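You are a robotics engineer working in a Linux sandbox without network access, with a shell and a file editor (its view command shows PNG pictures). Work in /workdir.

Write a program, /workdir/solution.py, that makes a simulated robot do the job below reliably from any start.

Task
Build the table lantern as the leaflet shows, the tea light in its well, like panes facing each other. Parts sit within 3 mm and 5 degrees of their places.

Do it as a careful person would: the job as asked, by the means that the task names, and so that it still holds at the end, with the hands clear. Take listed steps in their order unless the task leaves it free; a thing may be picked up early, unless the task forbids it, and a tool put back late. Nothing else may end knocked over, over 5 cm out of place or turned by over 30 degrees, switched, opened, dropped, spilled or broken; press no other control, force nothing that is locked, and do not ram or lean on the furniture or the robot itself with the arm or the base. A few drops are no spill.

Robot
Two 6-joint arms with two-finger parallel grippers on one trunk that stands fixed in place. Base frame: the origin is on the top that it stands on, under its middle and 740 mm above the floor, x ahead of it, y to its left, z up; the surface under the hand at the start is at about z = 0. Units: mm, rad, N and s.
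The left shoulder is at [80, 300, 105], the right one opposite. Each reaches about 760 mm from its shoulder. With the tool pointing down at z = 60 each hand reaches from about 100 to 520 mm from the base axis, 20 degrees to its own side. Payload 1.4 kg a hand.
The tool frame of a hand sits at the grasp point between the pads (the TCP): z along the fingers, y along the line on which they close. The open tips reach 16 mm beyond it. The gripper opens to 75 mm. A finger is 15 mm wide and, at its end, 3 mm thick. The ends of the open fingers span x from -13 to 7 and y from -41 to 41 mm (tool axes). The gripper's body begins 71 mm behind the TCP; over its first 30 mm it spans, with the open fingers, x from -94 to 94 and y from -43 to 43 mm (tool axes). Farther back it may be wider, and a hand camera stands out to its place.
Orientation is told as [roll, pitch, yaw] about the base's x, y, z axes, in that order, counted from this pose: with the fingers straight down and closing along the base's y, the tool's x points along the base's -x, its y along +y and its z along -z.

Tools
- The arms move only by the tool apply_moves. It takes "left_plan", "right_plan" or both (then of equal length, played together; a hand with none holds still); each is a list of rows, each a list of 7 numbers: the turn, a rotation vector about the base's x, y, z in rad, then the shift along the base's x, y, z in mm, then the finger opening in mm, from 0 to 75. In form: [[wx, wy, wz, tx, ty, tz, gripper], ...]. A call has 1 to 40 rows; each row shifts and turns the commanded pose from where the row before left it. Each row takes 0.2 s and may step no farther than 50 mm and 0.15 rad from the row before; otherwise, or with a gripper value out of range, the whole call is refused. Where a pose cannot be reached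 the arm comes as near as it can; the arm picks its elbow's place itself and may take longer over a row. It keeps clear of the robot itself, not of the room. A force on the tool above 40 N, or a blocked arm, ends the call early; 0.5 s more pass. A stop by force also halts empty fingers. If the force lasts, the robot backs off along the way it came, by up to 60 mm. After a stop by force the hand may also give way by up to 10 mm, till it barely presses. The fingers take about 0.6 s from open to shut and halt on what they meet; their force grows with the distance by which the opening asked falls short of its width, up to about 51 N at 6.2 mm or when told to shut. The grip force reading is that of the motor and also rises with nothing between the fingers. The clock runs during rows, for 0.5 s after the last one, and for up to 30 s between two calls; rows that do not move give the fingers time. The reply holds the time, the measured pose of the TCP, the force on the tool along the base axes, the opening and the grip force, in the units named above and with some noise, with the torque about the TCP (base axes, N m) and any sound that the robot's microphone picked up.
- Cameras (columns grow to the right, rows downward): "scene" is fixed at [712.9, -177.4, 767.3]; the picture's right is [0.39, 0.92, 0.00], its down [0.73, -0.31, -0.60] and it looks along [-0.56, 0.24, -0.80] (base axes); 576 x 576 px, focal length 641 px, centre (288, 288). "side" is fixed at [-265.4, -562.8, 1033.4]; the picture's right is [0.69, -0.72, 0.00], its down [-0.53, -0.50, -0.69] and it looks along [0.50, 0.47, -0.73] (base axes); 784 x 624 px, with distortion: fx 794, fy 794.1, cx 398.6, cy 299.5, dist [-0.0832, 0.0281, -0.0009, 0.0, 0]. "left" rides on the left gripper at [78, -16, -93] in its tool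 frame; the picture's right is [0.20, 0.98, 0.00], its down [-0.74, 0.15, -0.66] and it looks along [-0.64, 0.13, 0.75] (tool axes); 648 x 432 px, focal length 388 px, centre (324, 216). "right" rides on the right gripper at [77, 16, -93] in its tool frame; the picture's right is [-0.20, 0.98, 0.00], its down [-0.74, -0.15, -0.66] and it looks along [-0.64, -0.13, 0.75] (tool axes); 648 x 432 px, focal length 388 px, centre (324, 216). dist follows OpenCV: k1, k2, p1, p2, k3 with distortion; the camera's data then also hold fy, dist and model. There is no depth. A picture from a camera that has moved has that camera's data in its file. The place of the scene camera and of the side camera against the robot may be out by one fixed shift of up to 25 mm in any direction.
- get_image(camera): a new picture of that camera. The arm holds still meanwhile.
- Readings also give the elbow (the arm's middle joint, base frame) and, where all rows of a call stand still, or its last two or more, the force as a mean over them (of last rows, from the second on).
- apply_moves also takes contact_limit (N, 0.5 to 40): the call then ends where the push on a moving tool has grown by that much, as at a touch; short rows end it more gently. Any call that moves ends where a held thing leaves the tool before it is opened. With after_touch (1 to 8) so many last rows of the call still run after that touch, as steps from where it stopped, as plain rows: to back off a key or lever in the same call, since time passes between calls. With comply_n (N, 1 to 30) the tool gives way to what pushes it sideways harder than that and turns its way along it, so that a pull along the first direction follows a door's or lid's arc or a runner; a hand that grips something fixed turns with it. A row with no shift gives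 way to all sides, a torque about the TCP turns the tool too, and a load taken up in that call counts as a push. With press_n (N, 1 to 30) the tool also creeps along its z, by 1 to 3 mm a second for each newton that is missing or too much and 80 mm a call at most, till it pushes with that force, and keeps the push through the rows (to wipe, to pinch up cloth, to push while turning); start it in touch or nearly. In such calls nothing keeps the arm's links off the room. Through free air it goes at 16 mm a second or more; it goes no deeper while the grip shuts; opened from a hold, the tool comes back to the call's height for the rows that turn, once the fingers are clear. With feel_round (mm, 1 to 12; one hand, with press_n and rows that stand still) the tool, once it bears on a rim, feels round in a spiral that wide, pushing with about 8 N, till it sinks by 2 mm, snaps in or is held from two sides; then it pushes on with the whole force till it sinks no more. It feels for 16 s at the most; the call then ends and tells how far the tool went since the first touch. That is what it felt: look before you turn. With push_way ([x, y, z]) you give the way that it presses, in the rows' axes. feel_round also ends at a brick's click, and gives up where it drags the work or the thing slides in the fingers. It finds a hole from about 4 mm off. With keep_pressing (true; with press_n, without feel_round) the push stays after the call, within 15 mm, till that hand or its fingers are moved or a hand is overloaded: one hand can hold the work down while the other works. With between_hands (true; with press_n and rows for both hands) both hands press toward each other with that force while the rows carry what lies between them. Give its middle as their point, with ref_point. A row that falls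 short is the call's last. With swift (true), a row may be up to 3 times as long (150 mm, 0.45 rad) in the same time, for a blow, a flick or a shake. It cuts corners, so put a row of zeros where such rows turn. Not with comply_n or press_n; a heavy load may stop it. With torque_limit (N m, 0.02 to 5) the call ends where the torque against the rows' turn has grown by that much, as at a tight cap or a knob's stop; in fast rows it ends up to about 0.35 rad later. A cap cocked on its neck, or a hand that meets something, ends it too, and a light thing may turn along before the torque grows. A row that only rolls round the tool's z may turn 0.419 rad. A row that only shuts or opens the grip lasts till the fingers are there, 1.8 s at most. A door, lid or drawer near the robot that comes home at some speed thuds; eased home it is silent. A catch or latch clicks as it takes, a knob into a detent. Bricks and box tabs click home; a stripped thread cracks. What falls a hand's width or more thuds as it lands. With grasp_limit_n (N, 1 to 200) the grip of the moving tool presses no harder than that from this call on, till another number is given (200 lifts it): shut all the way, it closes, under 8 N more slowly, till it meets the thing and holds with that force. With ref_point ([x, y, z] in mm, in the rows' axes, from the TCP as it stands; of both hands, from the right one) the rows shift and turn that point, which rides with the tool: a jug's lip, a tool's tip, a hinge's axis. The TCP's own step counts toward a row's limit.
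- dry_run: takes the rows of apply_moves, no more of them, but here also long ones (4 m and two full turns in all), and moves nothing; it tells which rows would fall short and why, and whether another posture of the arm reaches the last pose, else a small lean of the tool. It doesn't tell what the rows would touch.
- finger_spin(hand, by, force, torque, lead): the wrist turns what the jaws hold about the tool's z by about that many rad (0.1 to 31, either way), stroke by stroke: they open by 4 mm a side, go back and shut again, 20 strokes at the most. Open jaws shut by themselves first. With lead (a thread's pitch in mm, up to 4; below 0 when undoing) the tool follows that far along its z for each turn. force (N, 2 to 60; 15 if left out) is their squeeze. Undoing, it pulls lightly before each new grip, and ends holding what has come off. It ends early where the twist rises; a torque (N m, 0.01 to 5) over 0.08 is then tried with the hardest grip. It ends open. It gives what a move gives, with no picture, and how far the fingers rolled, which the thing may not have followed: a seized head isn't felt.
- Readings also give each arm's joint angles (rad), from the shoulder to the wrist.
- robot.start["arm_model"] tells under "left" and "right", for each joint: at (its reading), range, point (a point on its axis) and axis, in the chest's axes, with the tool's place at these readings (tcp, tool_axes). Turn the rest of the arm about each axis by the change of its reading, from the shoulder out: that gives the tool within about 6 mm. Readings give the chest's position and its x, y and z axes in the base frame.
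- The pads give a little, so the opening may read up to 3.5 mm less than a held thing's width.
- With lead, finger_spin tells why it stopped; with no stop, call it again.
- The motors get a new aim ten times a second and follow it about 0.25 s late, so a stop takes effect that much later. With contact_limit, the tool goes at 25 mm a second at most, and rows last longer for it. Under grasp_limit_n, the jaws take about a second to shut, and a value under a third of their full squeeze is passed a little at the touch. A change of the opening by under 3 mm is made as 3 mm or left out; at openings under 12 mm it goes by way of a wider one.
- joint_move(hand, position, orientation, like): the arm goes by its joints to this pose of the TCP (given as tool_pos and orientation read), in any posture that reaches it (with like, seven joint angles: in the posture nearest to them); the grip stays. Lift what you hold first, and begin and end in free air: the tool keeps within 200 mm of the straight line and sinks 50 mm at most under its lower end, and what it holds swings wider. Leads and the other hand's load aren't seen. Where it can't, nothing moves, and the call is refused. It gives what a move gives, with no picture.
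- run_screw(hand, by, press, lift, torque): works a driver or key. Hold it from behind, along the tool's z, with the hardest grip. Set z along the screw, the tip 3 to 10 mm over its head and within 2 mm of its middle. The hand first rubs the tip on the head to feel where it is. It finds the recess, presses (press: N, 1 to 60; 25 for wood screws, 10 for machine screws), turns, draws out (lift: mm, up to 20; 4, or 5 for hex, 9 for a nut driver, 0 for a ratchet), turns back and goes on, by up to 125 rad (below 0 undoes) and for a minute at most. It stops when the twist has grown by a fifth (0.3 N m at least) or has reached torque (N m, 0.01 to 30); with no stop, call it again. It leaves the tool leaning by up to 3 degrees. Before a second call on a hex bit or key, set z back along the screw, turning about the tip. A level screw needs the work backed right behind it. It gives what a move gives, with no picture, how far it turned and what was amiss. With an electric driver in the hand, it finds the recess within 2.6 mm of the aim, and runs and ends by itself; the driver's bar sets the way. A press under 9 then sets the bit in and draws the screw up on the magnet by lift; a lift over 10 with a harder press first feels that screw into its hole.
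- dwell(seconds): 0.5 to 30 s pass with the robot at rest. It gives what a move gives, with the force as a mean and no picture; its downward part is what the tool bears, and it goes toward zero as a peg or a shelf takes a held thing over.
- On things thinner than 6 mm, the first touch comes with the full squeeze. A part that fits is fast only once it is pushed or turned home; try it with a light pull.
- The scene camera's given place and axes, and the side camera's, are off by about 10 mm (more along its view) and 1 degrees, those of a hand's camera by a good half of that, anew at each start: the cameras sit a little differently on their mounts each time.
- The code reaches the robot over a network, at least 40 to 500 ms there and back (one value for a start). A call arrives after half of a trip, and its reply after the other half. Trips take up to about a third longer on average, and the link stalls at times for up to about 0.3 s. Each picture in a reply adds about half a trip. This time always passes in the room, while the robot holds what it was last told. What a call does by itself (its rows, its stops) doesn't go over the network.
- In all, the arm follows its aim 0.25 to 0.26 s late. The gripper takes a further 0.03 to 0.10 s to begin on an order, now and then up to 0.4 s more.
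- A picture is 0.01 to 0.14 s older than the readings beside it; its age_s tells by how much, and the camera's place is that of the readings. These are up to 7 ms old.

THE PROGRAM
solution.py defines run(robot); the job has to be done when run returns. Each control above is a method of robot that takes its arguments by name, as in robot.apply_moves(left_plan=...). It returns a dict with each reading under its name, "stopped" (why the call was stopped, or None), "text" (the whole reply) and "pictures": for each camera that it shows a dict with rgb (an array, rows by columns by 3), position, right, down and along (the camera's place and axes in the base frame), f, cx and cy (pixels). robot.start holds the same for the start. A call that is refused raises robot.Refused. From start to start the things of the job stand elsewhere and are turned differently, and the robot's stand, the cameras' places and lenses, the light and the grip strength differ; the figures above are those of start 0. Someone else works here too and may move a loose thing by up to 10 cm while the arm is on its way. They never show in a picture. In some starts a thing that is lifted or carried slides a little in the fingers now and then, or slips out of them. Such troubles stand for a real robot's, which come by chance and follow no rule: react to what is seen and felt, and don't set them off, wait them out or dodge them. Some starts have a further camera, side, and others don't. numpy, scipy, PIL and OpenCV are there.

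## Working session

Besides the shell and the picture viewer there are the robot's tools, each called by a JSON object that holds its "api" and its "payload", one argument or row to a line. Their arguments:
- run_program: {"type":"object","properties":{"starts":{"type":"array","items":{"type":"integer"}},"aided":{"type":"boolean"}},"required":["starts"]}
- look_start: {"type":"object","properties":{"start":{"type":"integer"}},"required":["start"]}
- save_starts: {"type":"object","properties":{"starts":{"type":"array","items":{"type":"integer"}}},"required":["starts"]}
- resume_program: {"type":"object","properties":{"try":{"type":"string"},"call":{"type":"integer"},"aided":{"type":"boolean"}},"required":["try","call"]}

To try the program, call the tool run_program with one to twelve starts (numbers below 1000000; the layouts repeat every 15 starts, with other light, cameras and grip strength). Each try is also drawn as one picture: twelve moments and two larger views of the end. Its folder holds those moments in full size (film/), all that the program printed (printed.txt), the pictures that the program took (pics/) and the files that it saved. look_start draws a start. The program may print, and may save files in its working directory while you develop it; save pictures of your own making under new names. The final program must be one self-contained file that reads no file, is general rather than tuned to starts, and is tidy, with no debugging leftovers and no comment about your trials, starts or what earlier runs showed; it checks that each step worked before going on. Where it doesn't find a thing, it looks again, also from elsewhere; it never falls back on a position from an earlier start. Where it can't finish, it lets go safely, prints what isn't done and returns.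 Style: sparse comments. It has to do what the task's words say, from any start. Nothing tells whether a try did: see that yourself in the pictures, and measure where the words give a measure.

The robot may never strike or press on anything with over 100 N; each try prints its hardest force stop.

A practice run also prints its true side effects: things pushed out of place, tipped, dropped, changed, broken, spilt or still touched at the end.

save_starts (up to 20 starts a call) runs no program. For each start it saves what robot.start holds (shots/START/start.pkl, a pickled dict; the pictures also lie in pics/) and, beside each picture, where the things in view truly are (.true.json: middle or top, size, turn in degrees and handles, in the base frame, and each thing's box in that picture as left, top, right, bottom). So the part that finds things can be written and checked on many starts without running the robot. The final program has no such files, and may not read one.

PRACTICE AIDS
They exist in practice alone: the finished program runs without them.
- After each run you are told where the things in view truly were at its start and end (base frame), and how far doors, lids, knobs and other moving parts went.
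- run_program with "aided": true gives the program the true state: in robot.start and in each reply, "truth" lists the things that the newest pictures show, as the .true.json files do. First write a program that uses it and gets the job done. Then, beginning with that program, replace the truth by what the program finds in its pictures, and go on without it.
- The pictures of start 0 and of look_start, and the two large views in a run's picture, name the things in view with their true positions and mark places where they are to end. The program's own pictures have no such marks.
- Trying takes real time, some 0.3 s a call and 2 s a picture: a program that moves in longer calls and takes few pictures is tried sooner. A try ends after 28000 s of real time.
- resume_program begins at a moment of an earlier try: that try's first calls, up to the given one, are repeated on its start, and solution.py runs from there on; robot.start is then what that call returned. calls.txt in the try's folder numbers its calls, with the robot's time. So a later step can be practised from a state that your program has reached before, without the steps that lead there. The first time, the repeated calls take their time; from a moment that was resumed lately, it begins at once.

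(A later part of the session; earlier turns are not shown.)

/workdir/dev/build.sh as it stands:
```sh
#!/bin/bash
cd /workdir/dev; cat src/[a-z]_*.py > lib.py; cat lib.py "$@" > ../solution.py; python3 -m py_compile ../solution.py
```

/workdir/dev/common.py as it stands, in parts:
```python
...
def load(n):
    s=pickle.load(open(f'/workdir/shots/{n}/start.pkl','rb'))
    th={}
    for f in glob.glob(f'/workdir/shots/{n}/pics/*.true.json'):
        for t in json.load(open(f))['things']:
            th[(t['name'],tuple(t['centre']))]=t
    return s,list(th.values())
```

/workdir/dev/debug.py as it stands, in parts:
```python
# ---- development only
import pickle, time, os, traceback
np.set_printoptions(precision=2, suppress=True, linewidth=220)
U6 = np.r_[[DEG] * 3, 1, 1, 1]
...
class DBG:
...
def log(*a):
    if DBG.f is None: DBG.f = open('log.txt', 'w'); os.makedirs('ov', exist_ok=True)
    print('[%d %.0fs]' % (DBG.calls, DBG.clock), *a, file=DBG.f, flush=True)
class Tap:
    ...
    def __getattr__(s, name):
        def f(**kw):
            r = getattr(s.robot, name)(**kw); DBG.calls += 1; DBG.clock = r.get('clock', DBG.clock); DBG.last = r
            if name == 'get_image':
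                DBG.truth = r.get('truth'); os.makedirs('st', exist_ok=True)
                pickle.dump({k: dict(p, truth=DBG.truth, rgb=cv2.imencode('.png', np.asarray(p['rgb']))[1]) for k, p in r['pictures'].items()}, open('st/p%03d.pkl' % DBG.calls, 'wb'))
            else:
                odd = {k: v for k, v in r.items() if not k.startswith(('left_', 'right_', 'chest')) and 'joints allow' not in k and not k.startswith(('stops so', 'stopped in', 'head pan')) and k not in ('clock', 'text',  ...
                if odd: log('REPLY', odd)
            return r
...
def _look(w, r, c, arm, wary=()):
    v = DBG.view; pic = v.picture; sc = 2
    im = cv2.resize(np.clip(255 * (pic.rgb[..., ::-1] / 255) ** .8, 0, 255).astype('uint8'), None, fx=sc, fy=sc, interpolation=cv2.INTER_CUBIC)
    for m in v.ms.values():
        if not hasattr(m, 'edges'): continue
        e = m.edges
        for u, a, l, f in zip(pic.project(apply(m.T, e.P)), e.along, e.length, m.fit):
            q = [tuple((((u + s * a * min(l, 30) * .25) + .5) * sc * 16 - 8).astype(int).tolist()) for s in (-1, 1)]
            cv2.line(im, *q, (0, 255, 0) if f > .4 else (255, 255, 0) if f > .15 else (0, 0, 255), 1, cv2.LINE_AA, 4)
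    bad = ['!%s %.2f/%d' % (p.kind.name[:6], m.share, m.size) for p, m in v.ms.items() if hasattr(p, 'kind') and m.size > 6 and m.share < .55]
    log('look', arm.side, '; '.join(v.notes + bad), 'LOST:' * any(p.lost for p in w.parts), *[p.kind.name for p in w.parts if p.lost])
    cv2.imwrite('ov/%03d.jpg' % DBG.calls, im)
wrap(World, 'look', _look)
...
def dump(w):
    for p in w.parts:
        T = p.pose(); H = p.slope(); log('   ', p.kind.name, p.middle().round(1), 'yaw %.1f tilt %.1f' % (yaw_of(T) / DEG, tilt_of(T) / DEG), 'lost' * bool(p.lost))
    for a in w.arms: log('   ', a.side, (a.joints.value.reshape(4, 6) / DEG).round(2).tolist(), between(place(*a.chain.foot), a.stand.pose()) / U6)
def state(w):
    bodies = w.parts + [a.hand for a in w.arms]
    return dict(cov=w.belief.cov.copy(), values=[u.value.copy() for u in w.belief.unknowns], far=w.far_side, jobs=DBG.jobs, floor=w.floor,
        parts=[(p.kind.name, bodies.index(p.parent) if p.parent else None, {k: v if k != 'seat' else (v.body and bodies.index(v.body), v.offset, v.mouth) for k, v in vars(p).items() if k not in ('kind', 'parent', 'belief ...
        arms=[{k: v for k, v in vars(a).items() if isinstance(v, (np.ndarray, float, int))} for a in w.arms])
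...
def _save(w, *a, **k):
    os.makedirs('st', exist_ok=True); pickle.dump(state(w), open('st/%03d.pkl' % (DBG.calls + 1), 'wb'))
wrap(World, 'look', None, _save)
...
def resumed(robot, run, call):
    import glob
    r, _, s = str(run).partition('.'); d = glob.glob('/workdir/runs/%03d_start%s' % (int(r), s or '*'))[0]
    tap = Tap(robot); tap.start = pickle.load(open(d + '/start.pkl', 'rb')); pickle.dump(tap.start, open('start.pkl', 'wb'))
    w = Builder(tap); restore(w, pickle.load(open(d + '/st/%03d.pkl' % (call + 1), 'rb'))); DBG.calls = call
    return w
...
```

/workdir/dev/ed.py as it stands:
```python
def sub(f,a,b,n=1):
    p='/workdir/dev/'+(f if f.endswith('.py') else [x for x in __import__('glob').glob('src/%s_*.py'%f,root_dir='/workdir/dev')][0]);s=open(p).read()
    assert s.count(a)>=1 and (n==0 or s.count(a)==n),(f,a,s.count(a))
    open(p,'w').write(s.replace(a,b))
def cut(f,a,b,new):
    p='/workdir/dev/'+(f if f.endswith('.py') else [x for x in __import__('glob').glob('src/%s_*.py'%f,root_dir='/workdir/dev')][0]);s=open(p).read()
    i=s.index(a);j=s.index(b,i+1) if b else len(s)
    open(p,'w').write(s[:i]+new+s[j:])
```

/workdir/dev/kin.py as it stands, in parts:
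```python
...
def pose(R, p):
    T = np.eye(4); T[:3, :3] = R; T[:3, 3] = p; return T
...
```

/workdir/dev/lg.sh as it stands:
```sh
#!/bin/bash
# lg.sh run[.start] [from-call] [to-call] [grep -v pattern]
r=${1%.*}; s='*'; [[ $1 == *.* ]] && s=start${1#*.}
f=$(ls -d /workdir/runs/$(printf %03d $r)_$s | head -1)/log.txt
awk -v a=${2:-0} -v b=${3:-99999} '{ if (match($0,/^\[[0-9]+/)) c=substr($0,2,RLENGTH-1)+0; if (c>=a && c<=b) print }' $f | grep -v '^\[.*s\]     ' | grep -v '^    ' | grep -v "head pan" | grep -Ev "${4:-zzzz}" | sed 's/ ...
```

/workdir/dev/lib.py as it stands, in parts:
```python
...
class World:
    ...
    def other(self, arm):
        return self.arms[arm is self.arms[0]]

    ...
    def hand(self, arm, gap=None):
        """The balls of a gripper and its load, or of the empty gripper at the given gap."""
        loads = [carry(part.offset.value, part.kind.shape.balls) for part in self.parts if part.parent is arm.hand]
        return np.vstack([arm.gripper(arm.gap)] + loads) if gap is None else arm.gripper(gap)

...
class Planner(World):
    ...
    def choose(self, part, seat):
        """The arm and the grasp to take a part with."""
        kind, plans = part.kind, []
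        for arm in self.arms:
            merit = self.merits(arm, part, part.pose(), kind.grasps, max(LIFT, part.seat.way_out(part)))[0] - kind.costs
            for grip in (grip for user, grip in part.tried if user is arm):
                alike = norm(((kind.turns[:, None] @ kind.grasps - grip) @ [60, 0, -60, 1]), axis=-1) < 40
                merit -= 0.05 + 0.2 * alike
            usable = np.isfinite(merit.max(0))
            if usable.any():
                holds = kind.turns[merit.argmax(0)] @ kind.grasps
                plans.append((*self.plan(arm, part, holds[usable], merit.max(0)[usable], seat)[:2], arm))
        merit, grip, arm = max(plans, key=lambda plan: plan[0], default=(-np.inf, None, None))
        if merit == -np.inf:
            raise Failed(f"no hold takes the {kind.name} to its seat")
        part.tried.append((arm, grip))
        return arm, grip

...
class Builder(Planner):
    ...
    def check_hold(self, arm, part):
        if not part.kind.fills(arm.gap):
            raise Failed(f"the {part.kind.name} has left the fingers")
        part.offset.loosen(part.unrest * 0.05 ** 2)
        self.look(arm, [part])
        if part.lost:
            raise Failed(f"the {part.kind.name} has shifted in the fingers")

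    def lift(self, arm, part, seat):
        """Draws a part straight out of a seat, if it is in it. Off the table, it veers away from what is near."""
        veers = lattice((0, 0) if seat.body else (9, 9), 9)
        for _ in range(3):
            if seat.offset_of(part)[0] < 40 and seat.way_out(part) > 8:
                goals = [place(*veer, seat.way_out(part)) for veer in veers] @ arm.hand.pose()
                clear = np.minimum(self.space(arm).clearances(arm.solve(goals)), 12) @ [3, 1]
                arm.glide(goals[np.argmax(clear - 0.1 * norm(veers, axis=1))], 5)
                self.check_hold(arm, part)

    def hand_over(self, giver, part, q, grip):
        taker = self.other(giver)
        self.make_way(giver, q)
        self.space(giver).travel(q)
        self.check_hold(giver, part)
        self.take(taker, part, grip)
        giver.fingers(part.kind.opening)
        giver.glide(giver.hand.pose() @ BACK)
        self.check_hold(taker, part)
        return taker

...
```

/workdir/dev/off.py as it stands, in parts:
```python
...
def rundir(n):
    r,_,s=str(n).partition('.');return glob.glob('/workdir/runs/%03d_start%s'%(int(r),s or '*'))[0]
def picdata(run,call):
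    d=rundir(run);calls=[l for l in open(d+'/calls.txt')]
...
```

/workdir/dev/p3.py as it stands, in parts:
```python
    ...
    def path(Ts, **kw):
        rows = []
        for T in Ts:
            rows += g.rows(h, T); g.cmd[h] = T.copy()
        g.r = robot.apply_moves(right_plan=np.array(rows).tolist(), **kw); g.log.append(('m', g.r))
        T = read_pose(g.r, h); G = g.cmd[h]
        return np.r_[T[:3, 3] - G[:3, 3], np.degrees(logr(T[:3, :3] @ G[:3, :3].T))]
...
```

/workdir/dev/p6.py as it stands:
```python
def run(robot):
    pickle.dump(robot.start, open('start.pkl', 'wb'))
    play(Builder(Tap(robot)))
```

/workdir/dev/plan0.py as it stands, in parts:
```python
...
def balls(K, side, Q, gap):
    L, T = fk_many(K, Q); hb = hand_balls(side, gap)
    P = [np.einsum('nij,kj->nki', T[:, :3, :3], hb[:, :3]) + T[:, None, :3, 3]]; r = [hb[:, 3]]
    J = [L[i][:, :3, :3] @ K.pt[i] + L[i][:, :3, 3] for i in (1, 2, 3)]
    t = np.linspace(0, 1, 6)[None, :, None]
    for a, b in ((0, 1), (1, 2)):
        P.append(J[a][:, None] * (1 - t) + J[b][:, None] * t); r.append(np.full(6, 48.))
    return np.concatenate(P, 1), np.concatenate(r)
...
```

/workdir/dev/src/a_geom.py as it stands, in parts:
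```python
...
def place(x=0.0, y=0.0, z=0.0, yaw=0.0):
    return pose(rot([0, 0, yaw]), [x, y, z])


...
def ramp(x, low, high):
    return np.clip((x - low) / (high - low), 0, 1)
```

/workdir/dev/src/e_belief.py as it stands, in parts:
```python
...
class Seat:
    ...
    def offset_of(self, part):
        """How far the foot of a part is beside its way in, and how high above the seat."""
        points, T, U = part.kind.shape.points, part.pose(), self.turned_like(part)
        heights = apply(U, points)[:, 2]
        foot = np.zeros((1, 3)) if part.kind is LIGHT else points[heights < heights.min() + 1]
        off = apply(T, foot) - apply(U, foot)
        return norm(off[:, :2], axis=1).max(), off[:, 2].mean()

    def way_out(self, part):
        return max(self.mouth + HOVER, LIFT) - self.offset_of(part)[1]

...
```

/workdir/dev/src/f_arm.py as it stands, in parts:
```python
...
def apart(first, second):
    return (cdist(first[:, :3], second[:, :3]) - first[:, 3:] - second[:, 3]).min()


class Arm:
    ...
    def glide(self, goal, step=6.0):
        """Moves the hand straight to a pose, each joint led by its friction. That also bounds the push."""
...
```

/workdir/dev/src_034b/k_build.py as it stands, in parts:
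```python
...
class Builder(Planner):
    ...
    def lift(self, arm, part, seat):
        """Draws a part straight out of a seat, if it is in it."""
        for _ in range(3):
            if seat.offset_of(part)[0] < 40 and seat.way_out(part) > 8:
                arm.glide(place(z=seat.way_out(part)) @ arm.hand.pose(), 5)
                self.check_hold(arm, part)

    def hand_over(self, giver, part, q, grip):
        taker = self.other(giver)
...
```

```bash
cd /workdir/dev && N=50 W=190 ./lg.sh 36.61 466 492; echo; N=30 W=170 ./lg.sh 36.61 514 534 look
```

```text
[466 670s] glide right z 106.3 err [-0 0.3 2.2] [0.3 -0.2 -0.1] lead [-5 11 9 3 -4 -6] F [-0.7, -0.7, 1.5] gap 2.3
[467 670s] look left post h 0.97/15; base 0.89/21; heart 0.88/18; post 0.86/26; post 0.87/36; heart 0.90/9; !post 0.35/17 
[468 670s] look right post h 0.90/15; post 0.67/9; star p 0.78/19; !post 0.54/50; !post 0.53/6 
[468 670s] hold: pad [16.5 -0 80.7] up in tool [-35.8 -0 ]
[468 670s] INSERTED [1.6 0.4] low 0
[470 672s] fingers right 26 -> 26.2 0.1 moved [0 0 0]
[471 675s] glide right z 143.6 err [-1 0.7 -1.8] [-0 0.1 0.1] lead [-3 -8 -7 7 -3 -5] F [1.0, 1.9, -1.2] gap 26.2
[472 675s] look right post h 0.94/13; post 0.63/36; post 0.56/8; star p 0.71/20; star p 0.79/45; !post 0.49/17; !heart 0.55/13 
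[473 675s] look left base 0.89/21; post h 0.97/15; post 0.80/31; post 0.87/36; heart 0.89/23; heart 0.87/27; !post 0.38/17 
[473 675s] DELIVERED heart pane [-0.7 0.1 -0.6 0.8 -0.8 0.4] 
[473 675s] CHOOSE top frame left pad [-0 -53 10] lean 19 seat [0 0 130] rt 0.2
[474 681s] travel right [349 -419 240] q [-0.38 0.08 1.04 1.66 0 0 ] lead [-6 12 -17 14 -2 -1] rt 4.2 dt 6.0
[475 682s] fingers left 50 -> 50.8 0.1 moved [-0.2 -0.4 0.5]
[476 685s] travel left [171 134 109] q [-0.99 -0.4 2.13 1.16 0.21 0.73] lead [-8 -5 9 -7 -10 3] rt 2.1 dt 3.0
[477 685s] look left roof 0.93/34; base 0.87/25; top fr 0.99/42; post 0.83/47; post 0.86/26; heart 0.76/7 
[478 688s] travel left [160 137 65] q [-0.99 -0.41 2.13 1.16 0.21 0.73] lead [-8 -4 7 -7 -9 0] rt 1.8 dt 2.6
[479 688s] look left roof 0.90/29; base 0.90/17; top fr 0.96/100; post 0.82/41; heart 0.83/10 
[480 690s] glide left z 32.9 err [-0.9 1 -0.9] [0.2 0.1 -0.3] lead [-6 7 5 -10 -8 -7] F [1.5, 1.2, 1.2] gap 50.8
[481 690s] look left roof 0.86/30; base 0.94/14; top fr 0.93/118; post 0.88/12 
[482 692s] glide left z 18.0 err [-0.4 -0.4 -0.6] [0.3 0.1 0.3] lead [-2 -1 10 -10 -4 0] F [0.8, -0.3, 1.1] gap 50.8
[484 694s] fingers left 0.0 -> 25.5 45.2 moved [-0.1 -0.2 -0.1]
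[485 696s] glide left z 41.1 err [-0.5 5.3 -8.9] [1.3 0 -0.1] lead [-5 -15 -30 18 6 -10] F [-0.7, 2.2, -7.1] gap 25.5
[486 696s] look left roof 0.87/20; base 0.96/20; top fr 0.88/110; heart 0.96/20 
[486 696s] hold: pad [-0.2 -52.9 9.3] up in tool [-15.5 -1.4]
[487 698s] glide left z 43.4 err [-0.5 8.4 -7.5] [2.1 -0.2 -0.1] lead [-3 -2 -33 8 18 -17] F [-0.5, 3.6, -6.3] gap 25.5
[488 698s] look left roof 0.86/20; base 0.96/19; top fr 0.89/112 chi144 [-0.5 3.2 0.4 -1 -0.1 -0.5]; heart 0.96/20 
[488 698s] hold: pad [0.1 -52.9 9.5] up in tool [-12.3 -1.7]
[489 700s] glide left z 43.9 err [-0.4 7.9 -7.8] [1.9 -0.4 -0.3] lead [0 -1 -36 10 18 -19] F [-1.2, 3.6, -6.8] gap 25.5
[490 700s] look left roof 0.87/20; base 0.96/19; top fr 0.91/111 chi77 [-0.3 2.1 0.4 -0.6 -0 -0.3]; heart 0.96/19 
[490 700s] hold: pad [0.2 -52.9 9.6] up in tool [-10.3 -1.8]
[490 700s] FAILED in deliver the top frame can't be seated as it is held
[490 700s] travel left [156 117 43] q [-1.09 -0.19 2.07 1.12 0.13 0.65] lead [-2 -4 -35 7 17 -22] rt 0.0 dt 0.0
[491 700s] look left roof 0.88/20; base 0.96/19; top fr 0.91/110; heart 0.96/19 
[492 702s] travel left [159 121 36] q [-1.09 -0.18 2.07 1.12 0.13 0.65] lead [5 -3 -5 6 5 5] rt 2.4 dt 2.3

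[514 728s] DELIVERED top frame [0.2 0.1 0.1 0.1 -0.3 -0.5] BACK
[514 728s] RECOVER top frame []
[514 728s] CHOOSE top frame right pad [0 -53 11] lean 26 seat [0 0 130] rt 0.3
[515 734s] travel left [349 419 239] q [0.38 0.05 1.06 1.63 -0.02 0.07] lead [2 7 -6 2 -6 -1] rt 5.5 dt 6.7
[516 736s] fingers right 50 -> 50.8 0.2 moved [0.2 -0.1 -0.3]
[517 741s] travel right [177 61 106] q [1.29 0.29 1.52 0.92 -0.1 -0.19] lead [-1 7 -2 2 -5 6] rt 5.2 dt 5.2
[519 744s] travel right [156 90 61] q [1.28 0.29 1.52 0.92 -0.11 -0.19] lead [-4 10 -7 8 -6 4] rt 2.2 dt 2.7
[521 746s] glide right z 32.9 err [1.4 -0.6 0.2] [-0.3 0.2 -0.4] lead [3 9 -3 -12 -5 0] F [0.5, -3.8, 0.2] gap 50.8
[523 748s] glide right z 19.0 err [0.1 0.3 0.7] [-0 0.1 0.1] lead [4 10 7 -12 5 1] F [0.0, -2.9, 0.5] gap 50.8
[525 750s] fingers right 0.0 -> 25.5 46.4 moved [0 -0 -0.1]
[526 752s] glide right z 43.8 err [-3 -3 -7.4] [-1.2 0.3 0.3] lead [-4 -17 -12 1 -3 -2] F [-0.3, -1.0, -4.3] gap 25.5
[527 752s] hold: pad [0 -53.1 11.5] up in tool [-25.9 0.1]
[528 757s] travel right [315 55 207] q [0.69 0.36 0.95 1.44 -0.17 -0.33] lead [-4 7 -14 2 -6 1] rt 5.9 dt 4.5
[530 760s] travel right [363 -23 178] q [0.69 0.36 0.95 1.44 -0.17 -0.33] lead [-2 11 -5 6 -8 2] rt 3.1 dt 2.7
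[532 761s] fingers left 75.0 -> 75.0 0.0 moved [-0 0 -0.1]
[533 767s] travel left [236 59 229] q [-0.92 -0.15 1.33 1.43 -0.06 -0.3 ] lead [-4 -3 3 -2 -6 -3] rt 7.0 dt 5.9
```

View /workdir/runs/036_start61/film.png

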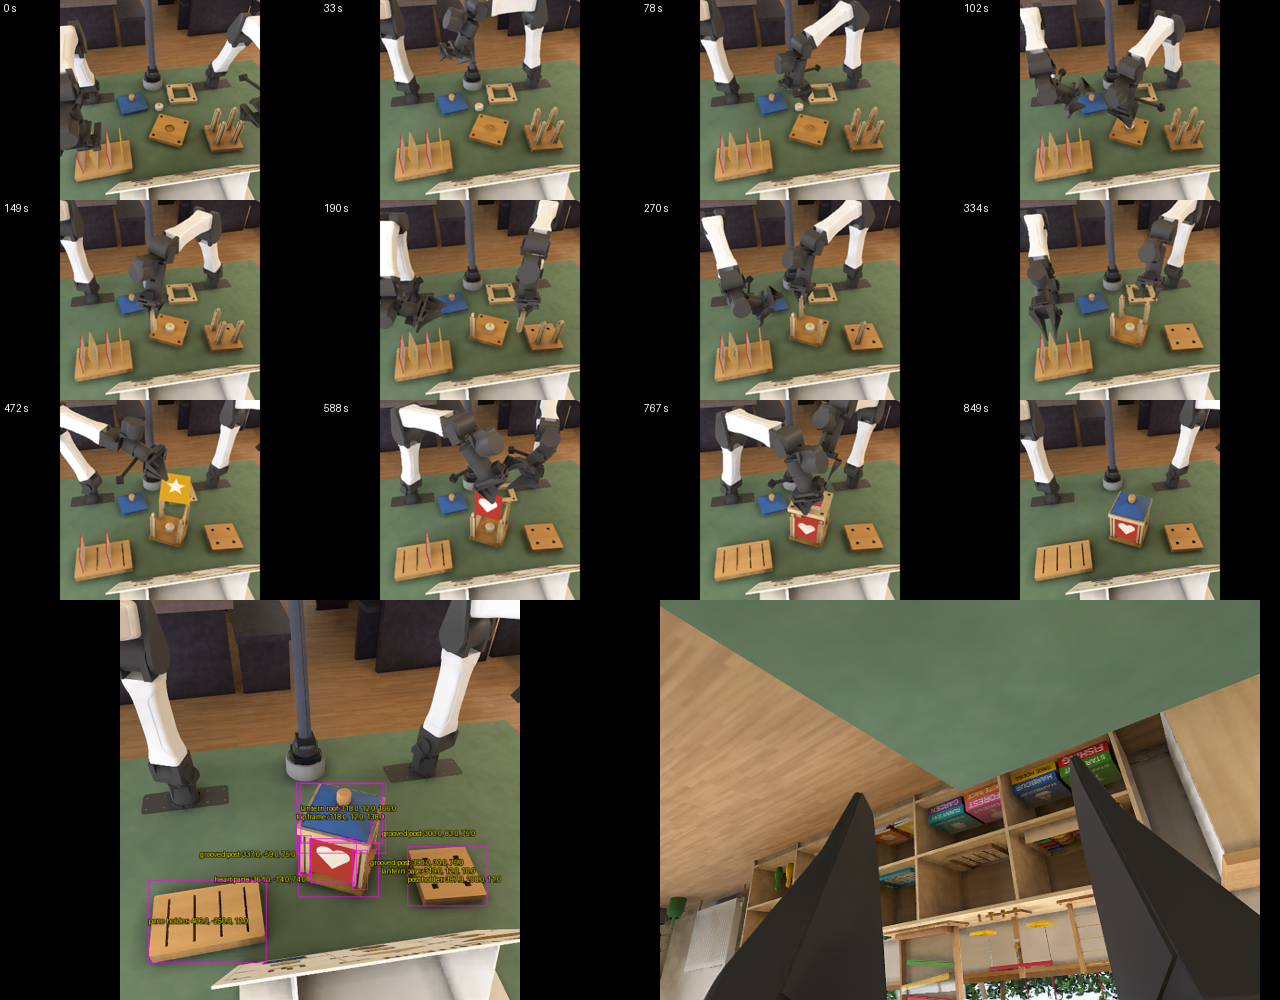

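```bash
cd /workdir/dev && cat > /tmp/e.py <<'E'
from ed import *
cut('k','''        """Draws a part straight out of a seat, if it is in it. Off''','''    def hand_over(''','''        """Draws a part straight out of a seat, if it is in it."""
        for _ in range(3):
            if seat.offset_of(part)[0] < 40 and seat.way_out(part) > 8:
                arm.glide(place(z=seat.way_out(part)) @ arm.hand.pose(), 5)
                self.check_hold(arm, part)

''')
sub('j','''        """The arm and the grasp to take a part with."""''','''        """The arm and the grasp to take a part with. What lies by an arm's own plate is better left to the other."""''')
sub('j','''            for grip in (grip for user''','''            merit -= ramp(-apart(part.balls(), arm.plate), 25, 40)
            for grip in (grip for user''')
E
PYTHONPATH=. python3 /tmp/e.py && ./build.sh debug.py p6.py; awk 'length>120{print FILENAME": "FNR": "length}' src/*.py; cat feas.py; time python3 feas.py 1 5 10 3 2>&1 | cut -c1-200 | grep -E "frame|roof|light|==|Error|line" | head -30
```

```text
exec(open('/workdir/dev/off.py').read())
def truth_world(n):
    start,truth=load(n);w=Builder(Fake(start));w.floor=-50.
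    for a in w.arms:
        x,y,_=a.chain.foot;a.q=a.solve(pose(tool_axes(np.sign(y)*.4,.4),[x+290,1.4*y,240]))
    for t in truth:
        k=TN.get(t['name'])
        for p in w.parts[:6]:
            if p.kind.name==k:
                p.offset.value=place(*t['centre'][:2],0,(t['yaw']+90)*DEG);p.lost=False
    for t in truth:
        if t['name'] in('star pane','heart pane'):
            min(w.parts[10:],key=lambda p:norm(p.middle()-t['centre'])).kind=STAR if 'star' in t['name'] else HEART
    w.find([])
    return w
if __name__=='__main__':
  log=lambda *a:0
  for n in map(int,sys.argv[1:]):
    w=truth_world(n);out=[];t0=time.time()
    def fill(part,seat):
        try:
            arm,grip=w.choose(part,seat);m=w.seat_merits(arm,part,seat,grip).max()
            d=lambda g:'%d,%d/%d'%(apply(g,PAD)[0]*np.sign(g[0,2]),apply(g,PAD)[2],np.arccos(-g[2,2])/DEG+.1)
            s='%s %s %s'%(part.kind.name[:3],arm.side[0],d(grip))
            _,_,mt=w.plan(arm,part,grip[None],np.zeros(1),seat)
            if mt:
                q,grip=mt;s+=' >> '+d(grip);arm=w.other(arm)
            m=w.seat_merits(arm,part,seat,grip)
            out.append(s+' %.1f'%m.max()+' DROP%d'%SLIDES[m.max((1,2)).argmax()]*bool(m.max((1,2)).argmax()))
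        except Failed as e: out.append('**FAIL '+part.kind.name)
        part.parent=w.base;part.offset.value=seat.offset;part.seat=seat
    for p in w.panes: p.votes={}
    w.fill=fill;w.survey=lambda:0;w.park=lambda a:0
    w.build();print(n,'%.0fs'%(time.time()-t0),' | '.join(out),flush=True)
real	0m29.861s
user	0m29.523s
sys	0m0.208s
```

```bash
cd /workdir/dev && (python3 feas.py 0 1 2 3 4 5 6 7 & python3 feas.py 8 9 10 11 12 13 14; wait) 2>&1 | awk -F'|' '{print $1, "|", $(NF-1), "|", $NF, (index($0,"FAIL")?"FAIL":"")}' | cut -c1-160 | head -20
```

```text
8 7s tea r 0,12/10 -0.7  |  top r 0,10/26 -0.4  |  roo l 0,46/33 -0.4 
0 8s tea r 0,12/10 -0.7  |  top l -53,10/26 -0.4  |  roo r 0,45/26 -0.5 
9 6s tea r 0,12/10 -0.7  |  top l 53,10/26 -0.4  |  roo r 0,45/26 -0.5 
1 9s tea l 0,12/10 -0.7  |  top r 53,10/26 -0.4  |  roo l 0,45/26 -0.5 
10 5s tea r 0,12/10 -0.7  |  top r -53,10/26 -0.4  |  roo r 0,46/33 -0.4 
2 7s tea r 0,12/10 -0.7  |  top r 53,10/19 -0.5  |  roo l 0,46/33 -0.4 
11 9s tea l 0,12/10 -0.7  |  top l -53,10/26 -0.4  |  roo l 0,45/26 -0.5 
12 5s tea l 0,12/10 -0.7  |  top l -53,10/26 -0.4  |  roo l 0,45/26 -0.5 
3 7s tea l 0,12/10 -0.7  |  top l 0,10/26 -0.4  |  roo l 0,45/26 -0.5 
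13 7s tea l 0,12/10 -0.7  |  top l -53,10/26 -0.5  |  roo l 0,45/26 -0.5 
4 8s tea r 0,12/10 -0.7  |  top l 53,10/26 -0.5  |  roo r 0,46/33 -0.4 
14 4s tea r 0,12/10 -0.7  |  top r -53,10/26 -0.5  |  roo r 0,46/33 -0.4 
5 6s tea r 0,12/10 -0.7  |  top l -53,10/26 -0.4  |  roo l 0,45/26 -0.5 
6 5s tea l 0,12/10 -0.7  |  top l -53,10/26 -0.4  |  roo r 0,45/26 -0.5 
7 6s tea l 0,12/10 -0.7  |  top l -53,10/26 -0.5  |  roo l 0,46/33 -0.4 
```

```bash
cd /workdir/dev && mkdir -p /tmp/dumps && for d in ../runs/036_*; do mkdir -p /tmp/dumps/$(basename $d); mv $d/st $d/ov /tmp/dumps/$(basename $d)/; cp $d/start.pkl $d/calls.txt /tmp/dumps/$(basename $d)/; done
cat > /tmp/e.py <<'E'
from ed import *
sub('debug.py',"import pickle, time, os, traceback\n","""import pickle, time, os, traceback, zipfile
def stash(name, data):
    with zipfile.ZipFile('states.zip' if name[:3] == 'st/' and name[3] != 'p' else 'dump.zip', 'a') as z: z.writestr(name, data)
""")
sub('debug.py',"; os.makedirs('ov', exist_ok=True)","")
sub('debug.py',"""; os.makedirs('st', exist_ok=True)
                pickle.dump({k: dict(p, truth=DBG.truth, rgb=cv2.imencode('.png', np.asarray(p['rgb']))[1]) for k, p in r['pictures'].items()}, open('st/p%03d.pkl' % DBG.calls, 'wb'))""","""
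                stash('st/p%03d.pkl' % DBG.calls, pickle.dumps({k: dict(p, truth=DBG.truth, rgb=cv2.imencode('.jpg', np.asarray(p['rgb']), [cv2.IMWRITE_JPEG_QUALITY, 95])[1]) for k, p in r['pictures'].items()}))""")
sub('debug.py',"cv2.imwrite('ov/%03d.jpg' % DBG.calls, im)","stash('ov/%03d.jpg' % DBG.calls, cv2.imencode('.jpg', im, [cv2.IMWRITE_JPEG_QUALITY, 60])[1].tobytes())")
sub('debug.py',"os.makedirs('st', exist_ok=True); pickle.dump(state(w), open('st/%03d.pkl' % (DBG.calls + 1), 'wb'))","stash('st/%03d.pkl' % (DBG.calls + 1), pickle.dumps(state(w)))")
sub('debug.py',"pickle.load(open(d + '/st/%03d.pkl' % (call + 1), 'rb'))","pickle.loads(zipfile.ZipFile(d + '/states.zip').read('st/%03d.pkl' % (call + 1)))")
sub('off.py',"""return glob.glob('/workdir/runs/%03d_start%s'%(int(r),s or '*'))[0]
""","""d=glob.glob('/workdir/runs/%03d_start%s'%(int(r),s or '*'))[0];t='/tmp/dumps/'+os.path.basename(d)
    if not os.path.exists(t):
        for z in('states','dump'):
            if os.path.exists(d+'/%s.zip'%z): zipfile.ZipFile(d+'/%s.zip'%z).extractall(t)
        os.system('cp %s/start.pkl %s/calls.txt %s'%(d,d,t))
    return t
def stash(name,data):
    if name[:2]=='ov': open(name,'wb').write(data)
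""")
E
PYTHONPATH=. python3 /tmp/e.py && ./build.sh debug.py p6.py && python3 feas.py 3 | cut -c1-80; du -sh /tmp/dumps/*/*; ls -la /tmp/dumps/036_start61/st | sed -n '5p;$p'
```

```text
3 7s tea l 0,12/10 -0.7 | pos l 0,88/25 -0.5 | pos l 0,88/25 -0.4 | pos l 0,88/2
16K	/tmp/dumps/036_start61/calls.txt
43M	/tmp/dumps/036_start61/ov
176M	/tmp/dumps/036_start61/st
4.0M	/tmp/dumps/036_start61/start.pkl
12K	/tmp/dumps/036_start62/calls.txt
37M	/tmp/dumps/036_start62/ov
153M	/tmp/dumps/036_start62/st
4.0M	/tmp/dumps/036_start62/start.pkl
-rw-r--r-- 1 agent agent 289461 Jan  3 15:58 010.pkl
-rw-r--r-- 1 agent agent 402801 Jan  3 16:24 p601.pkl
```

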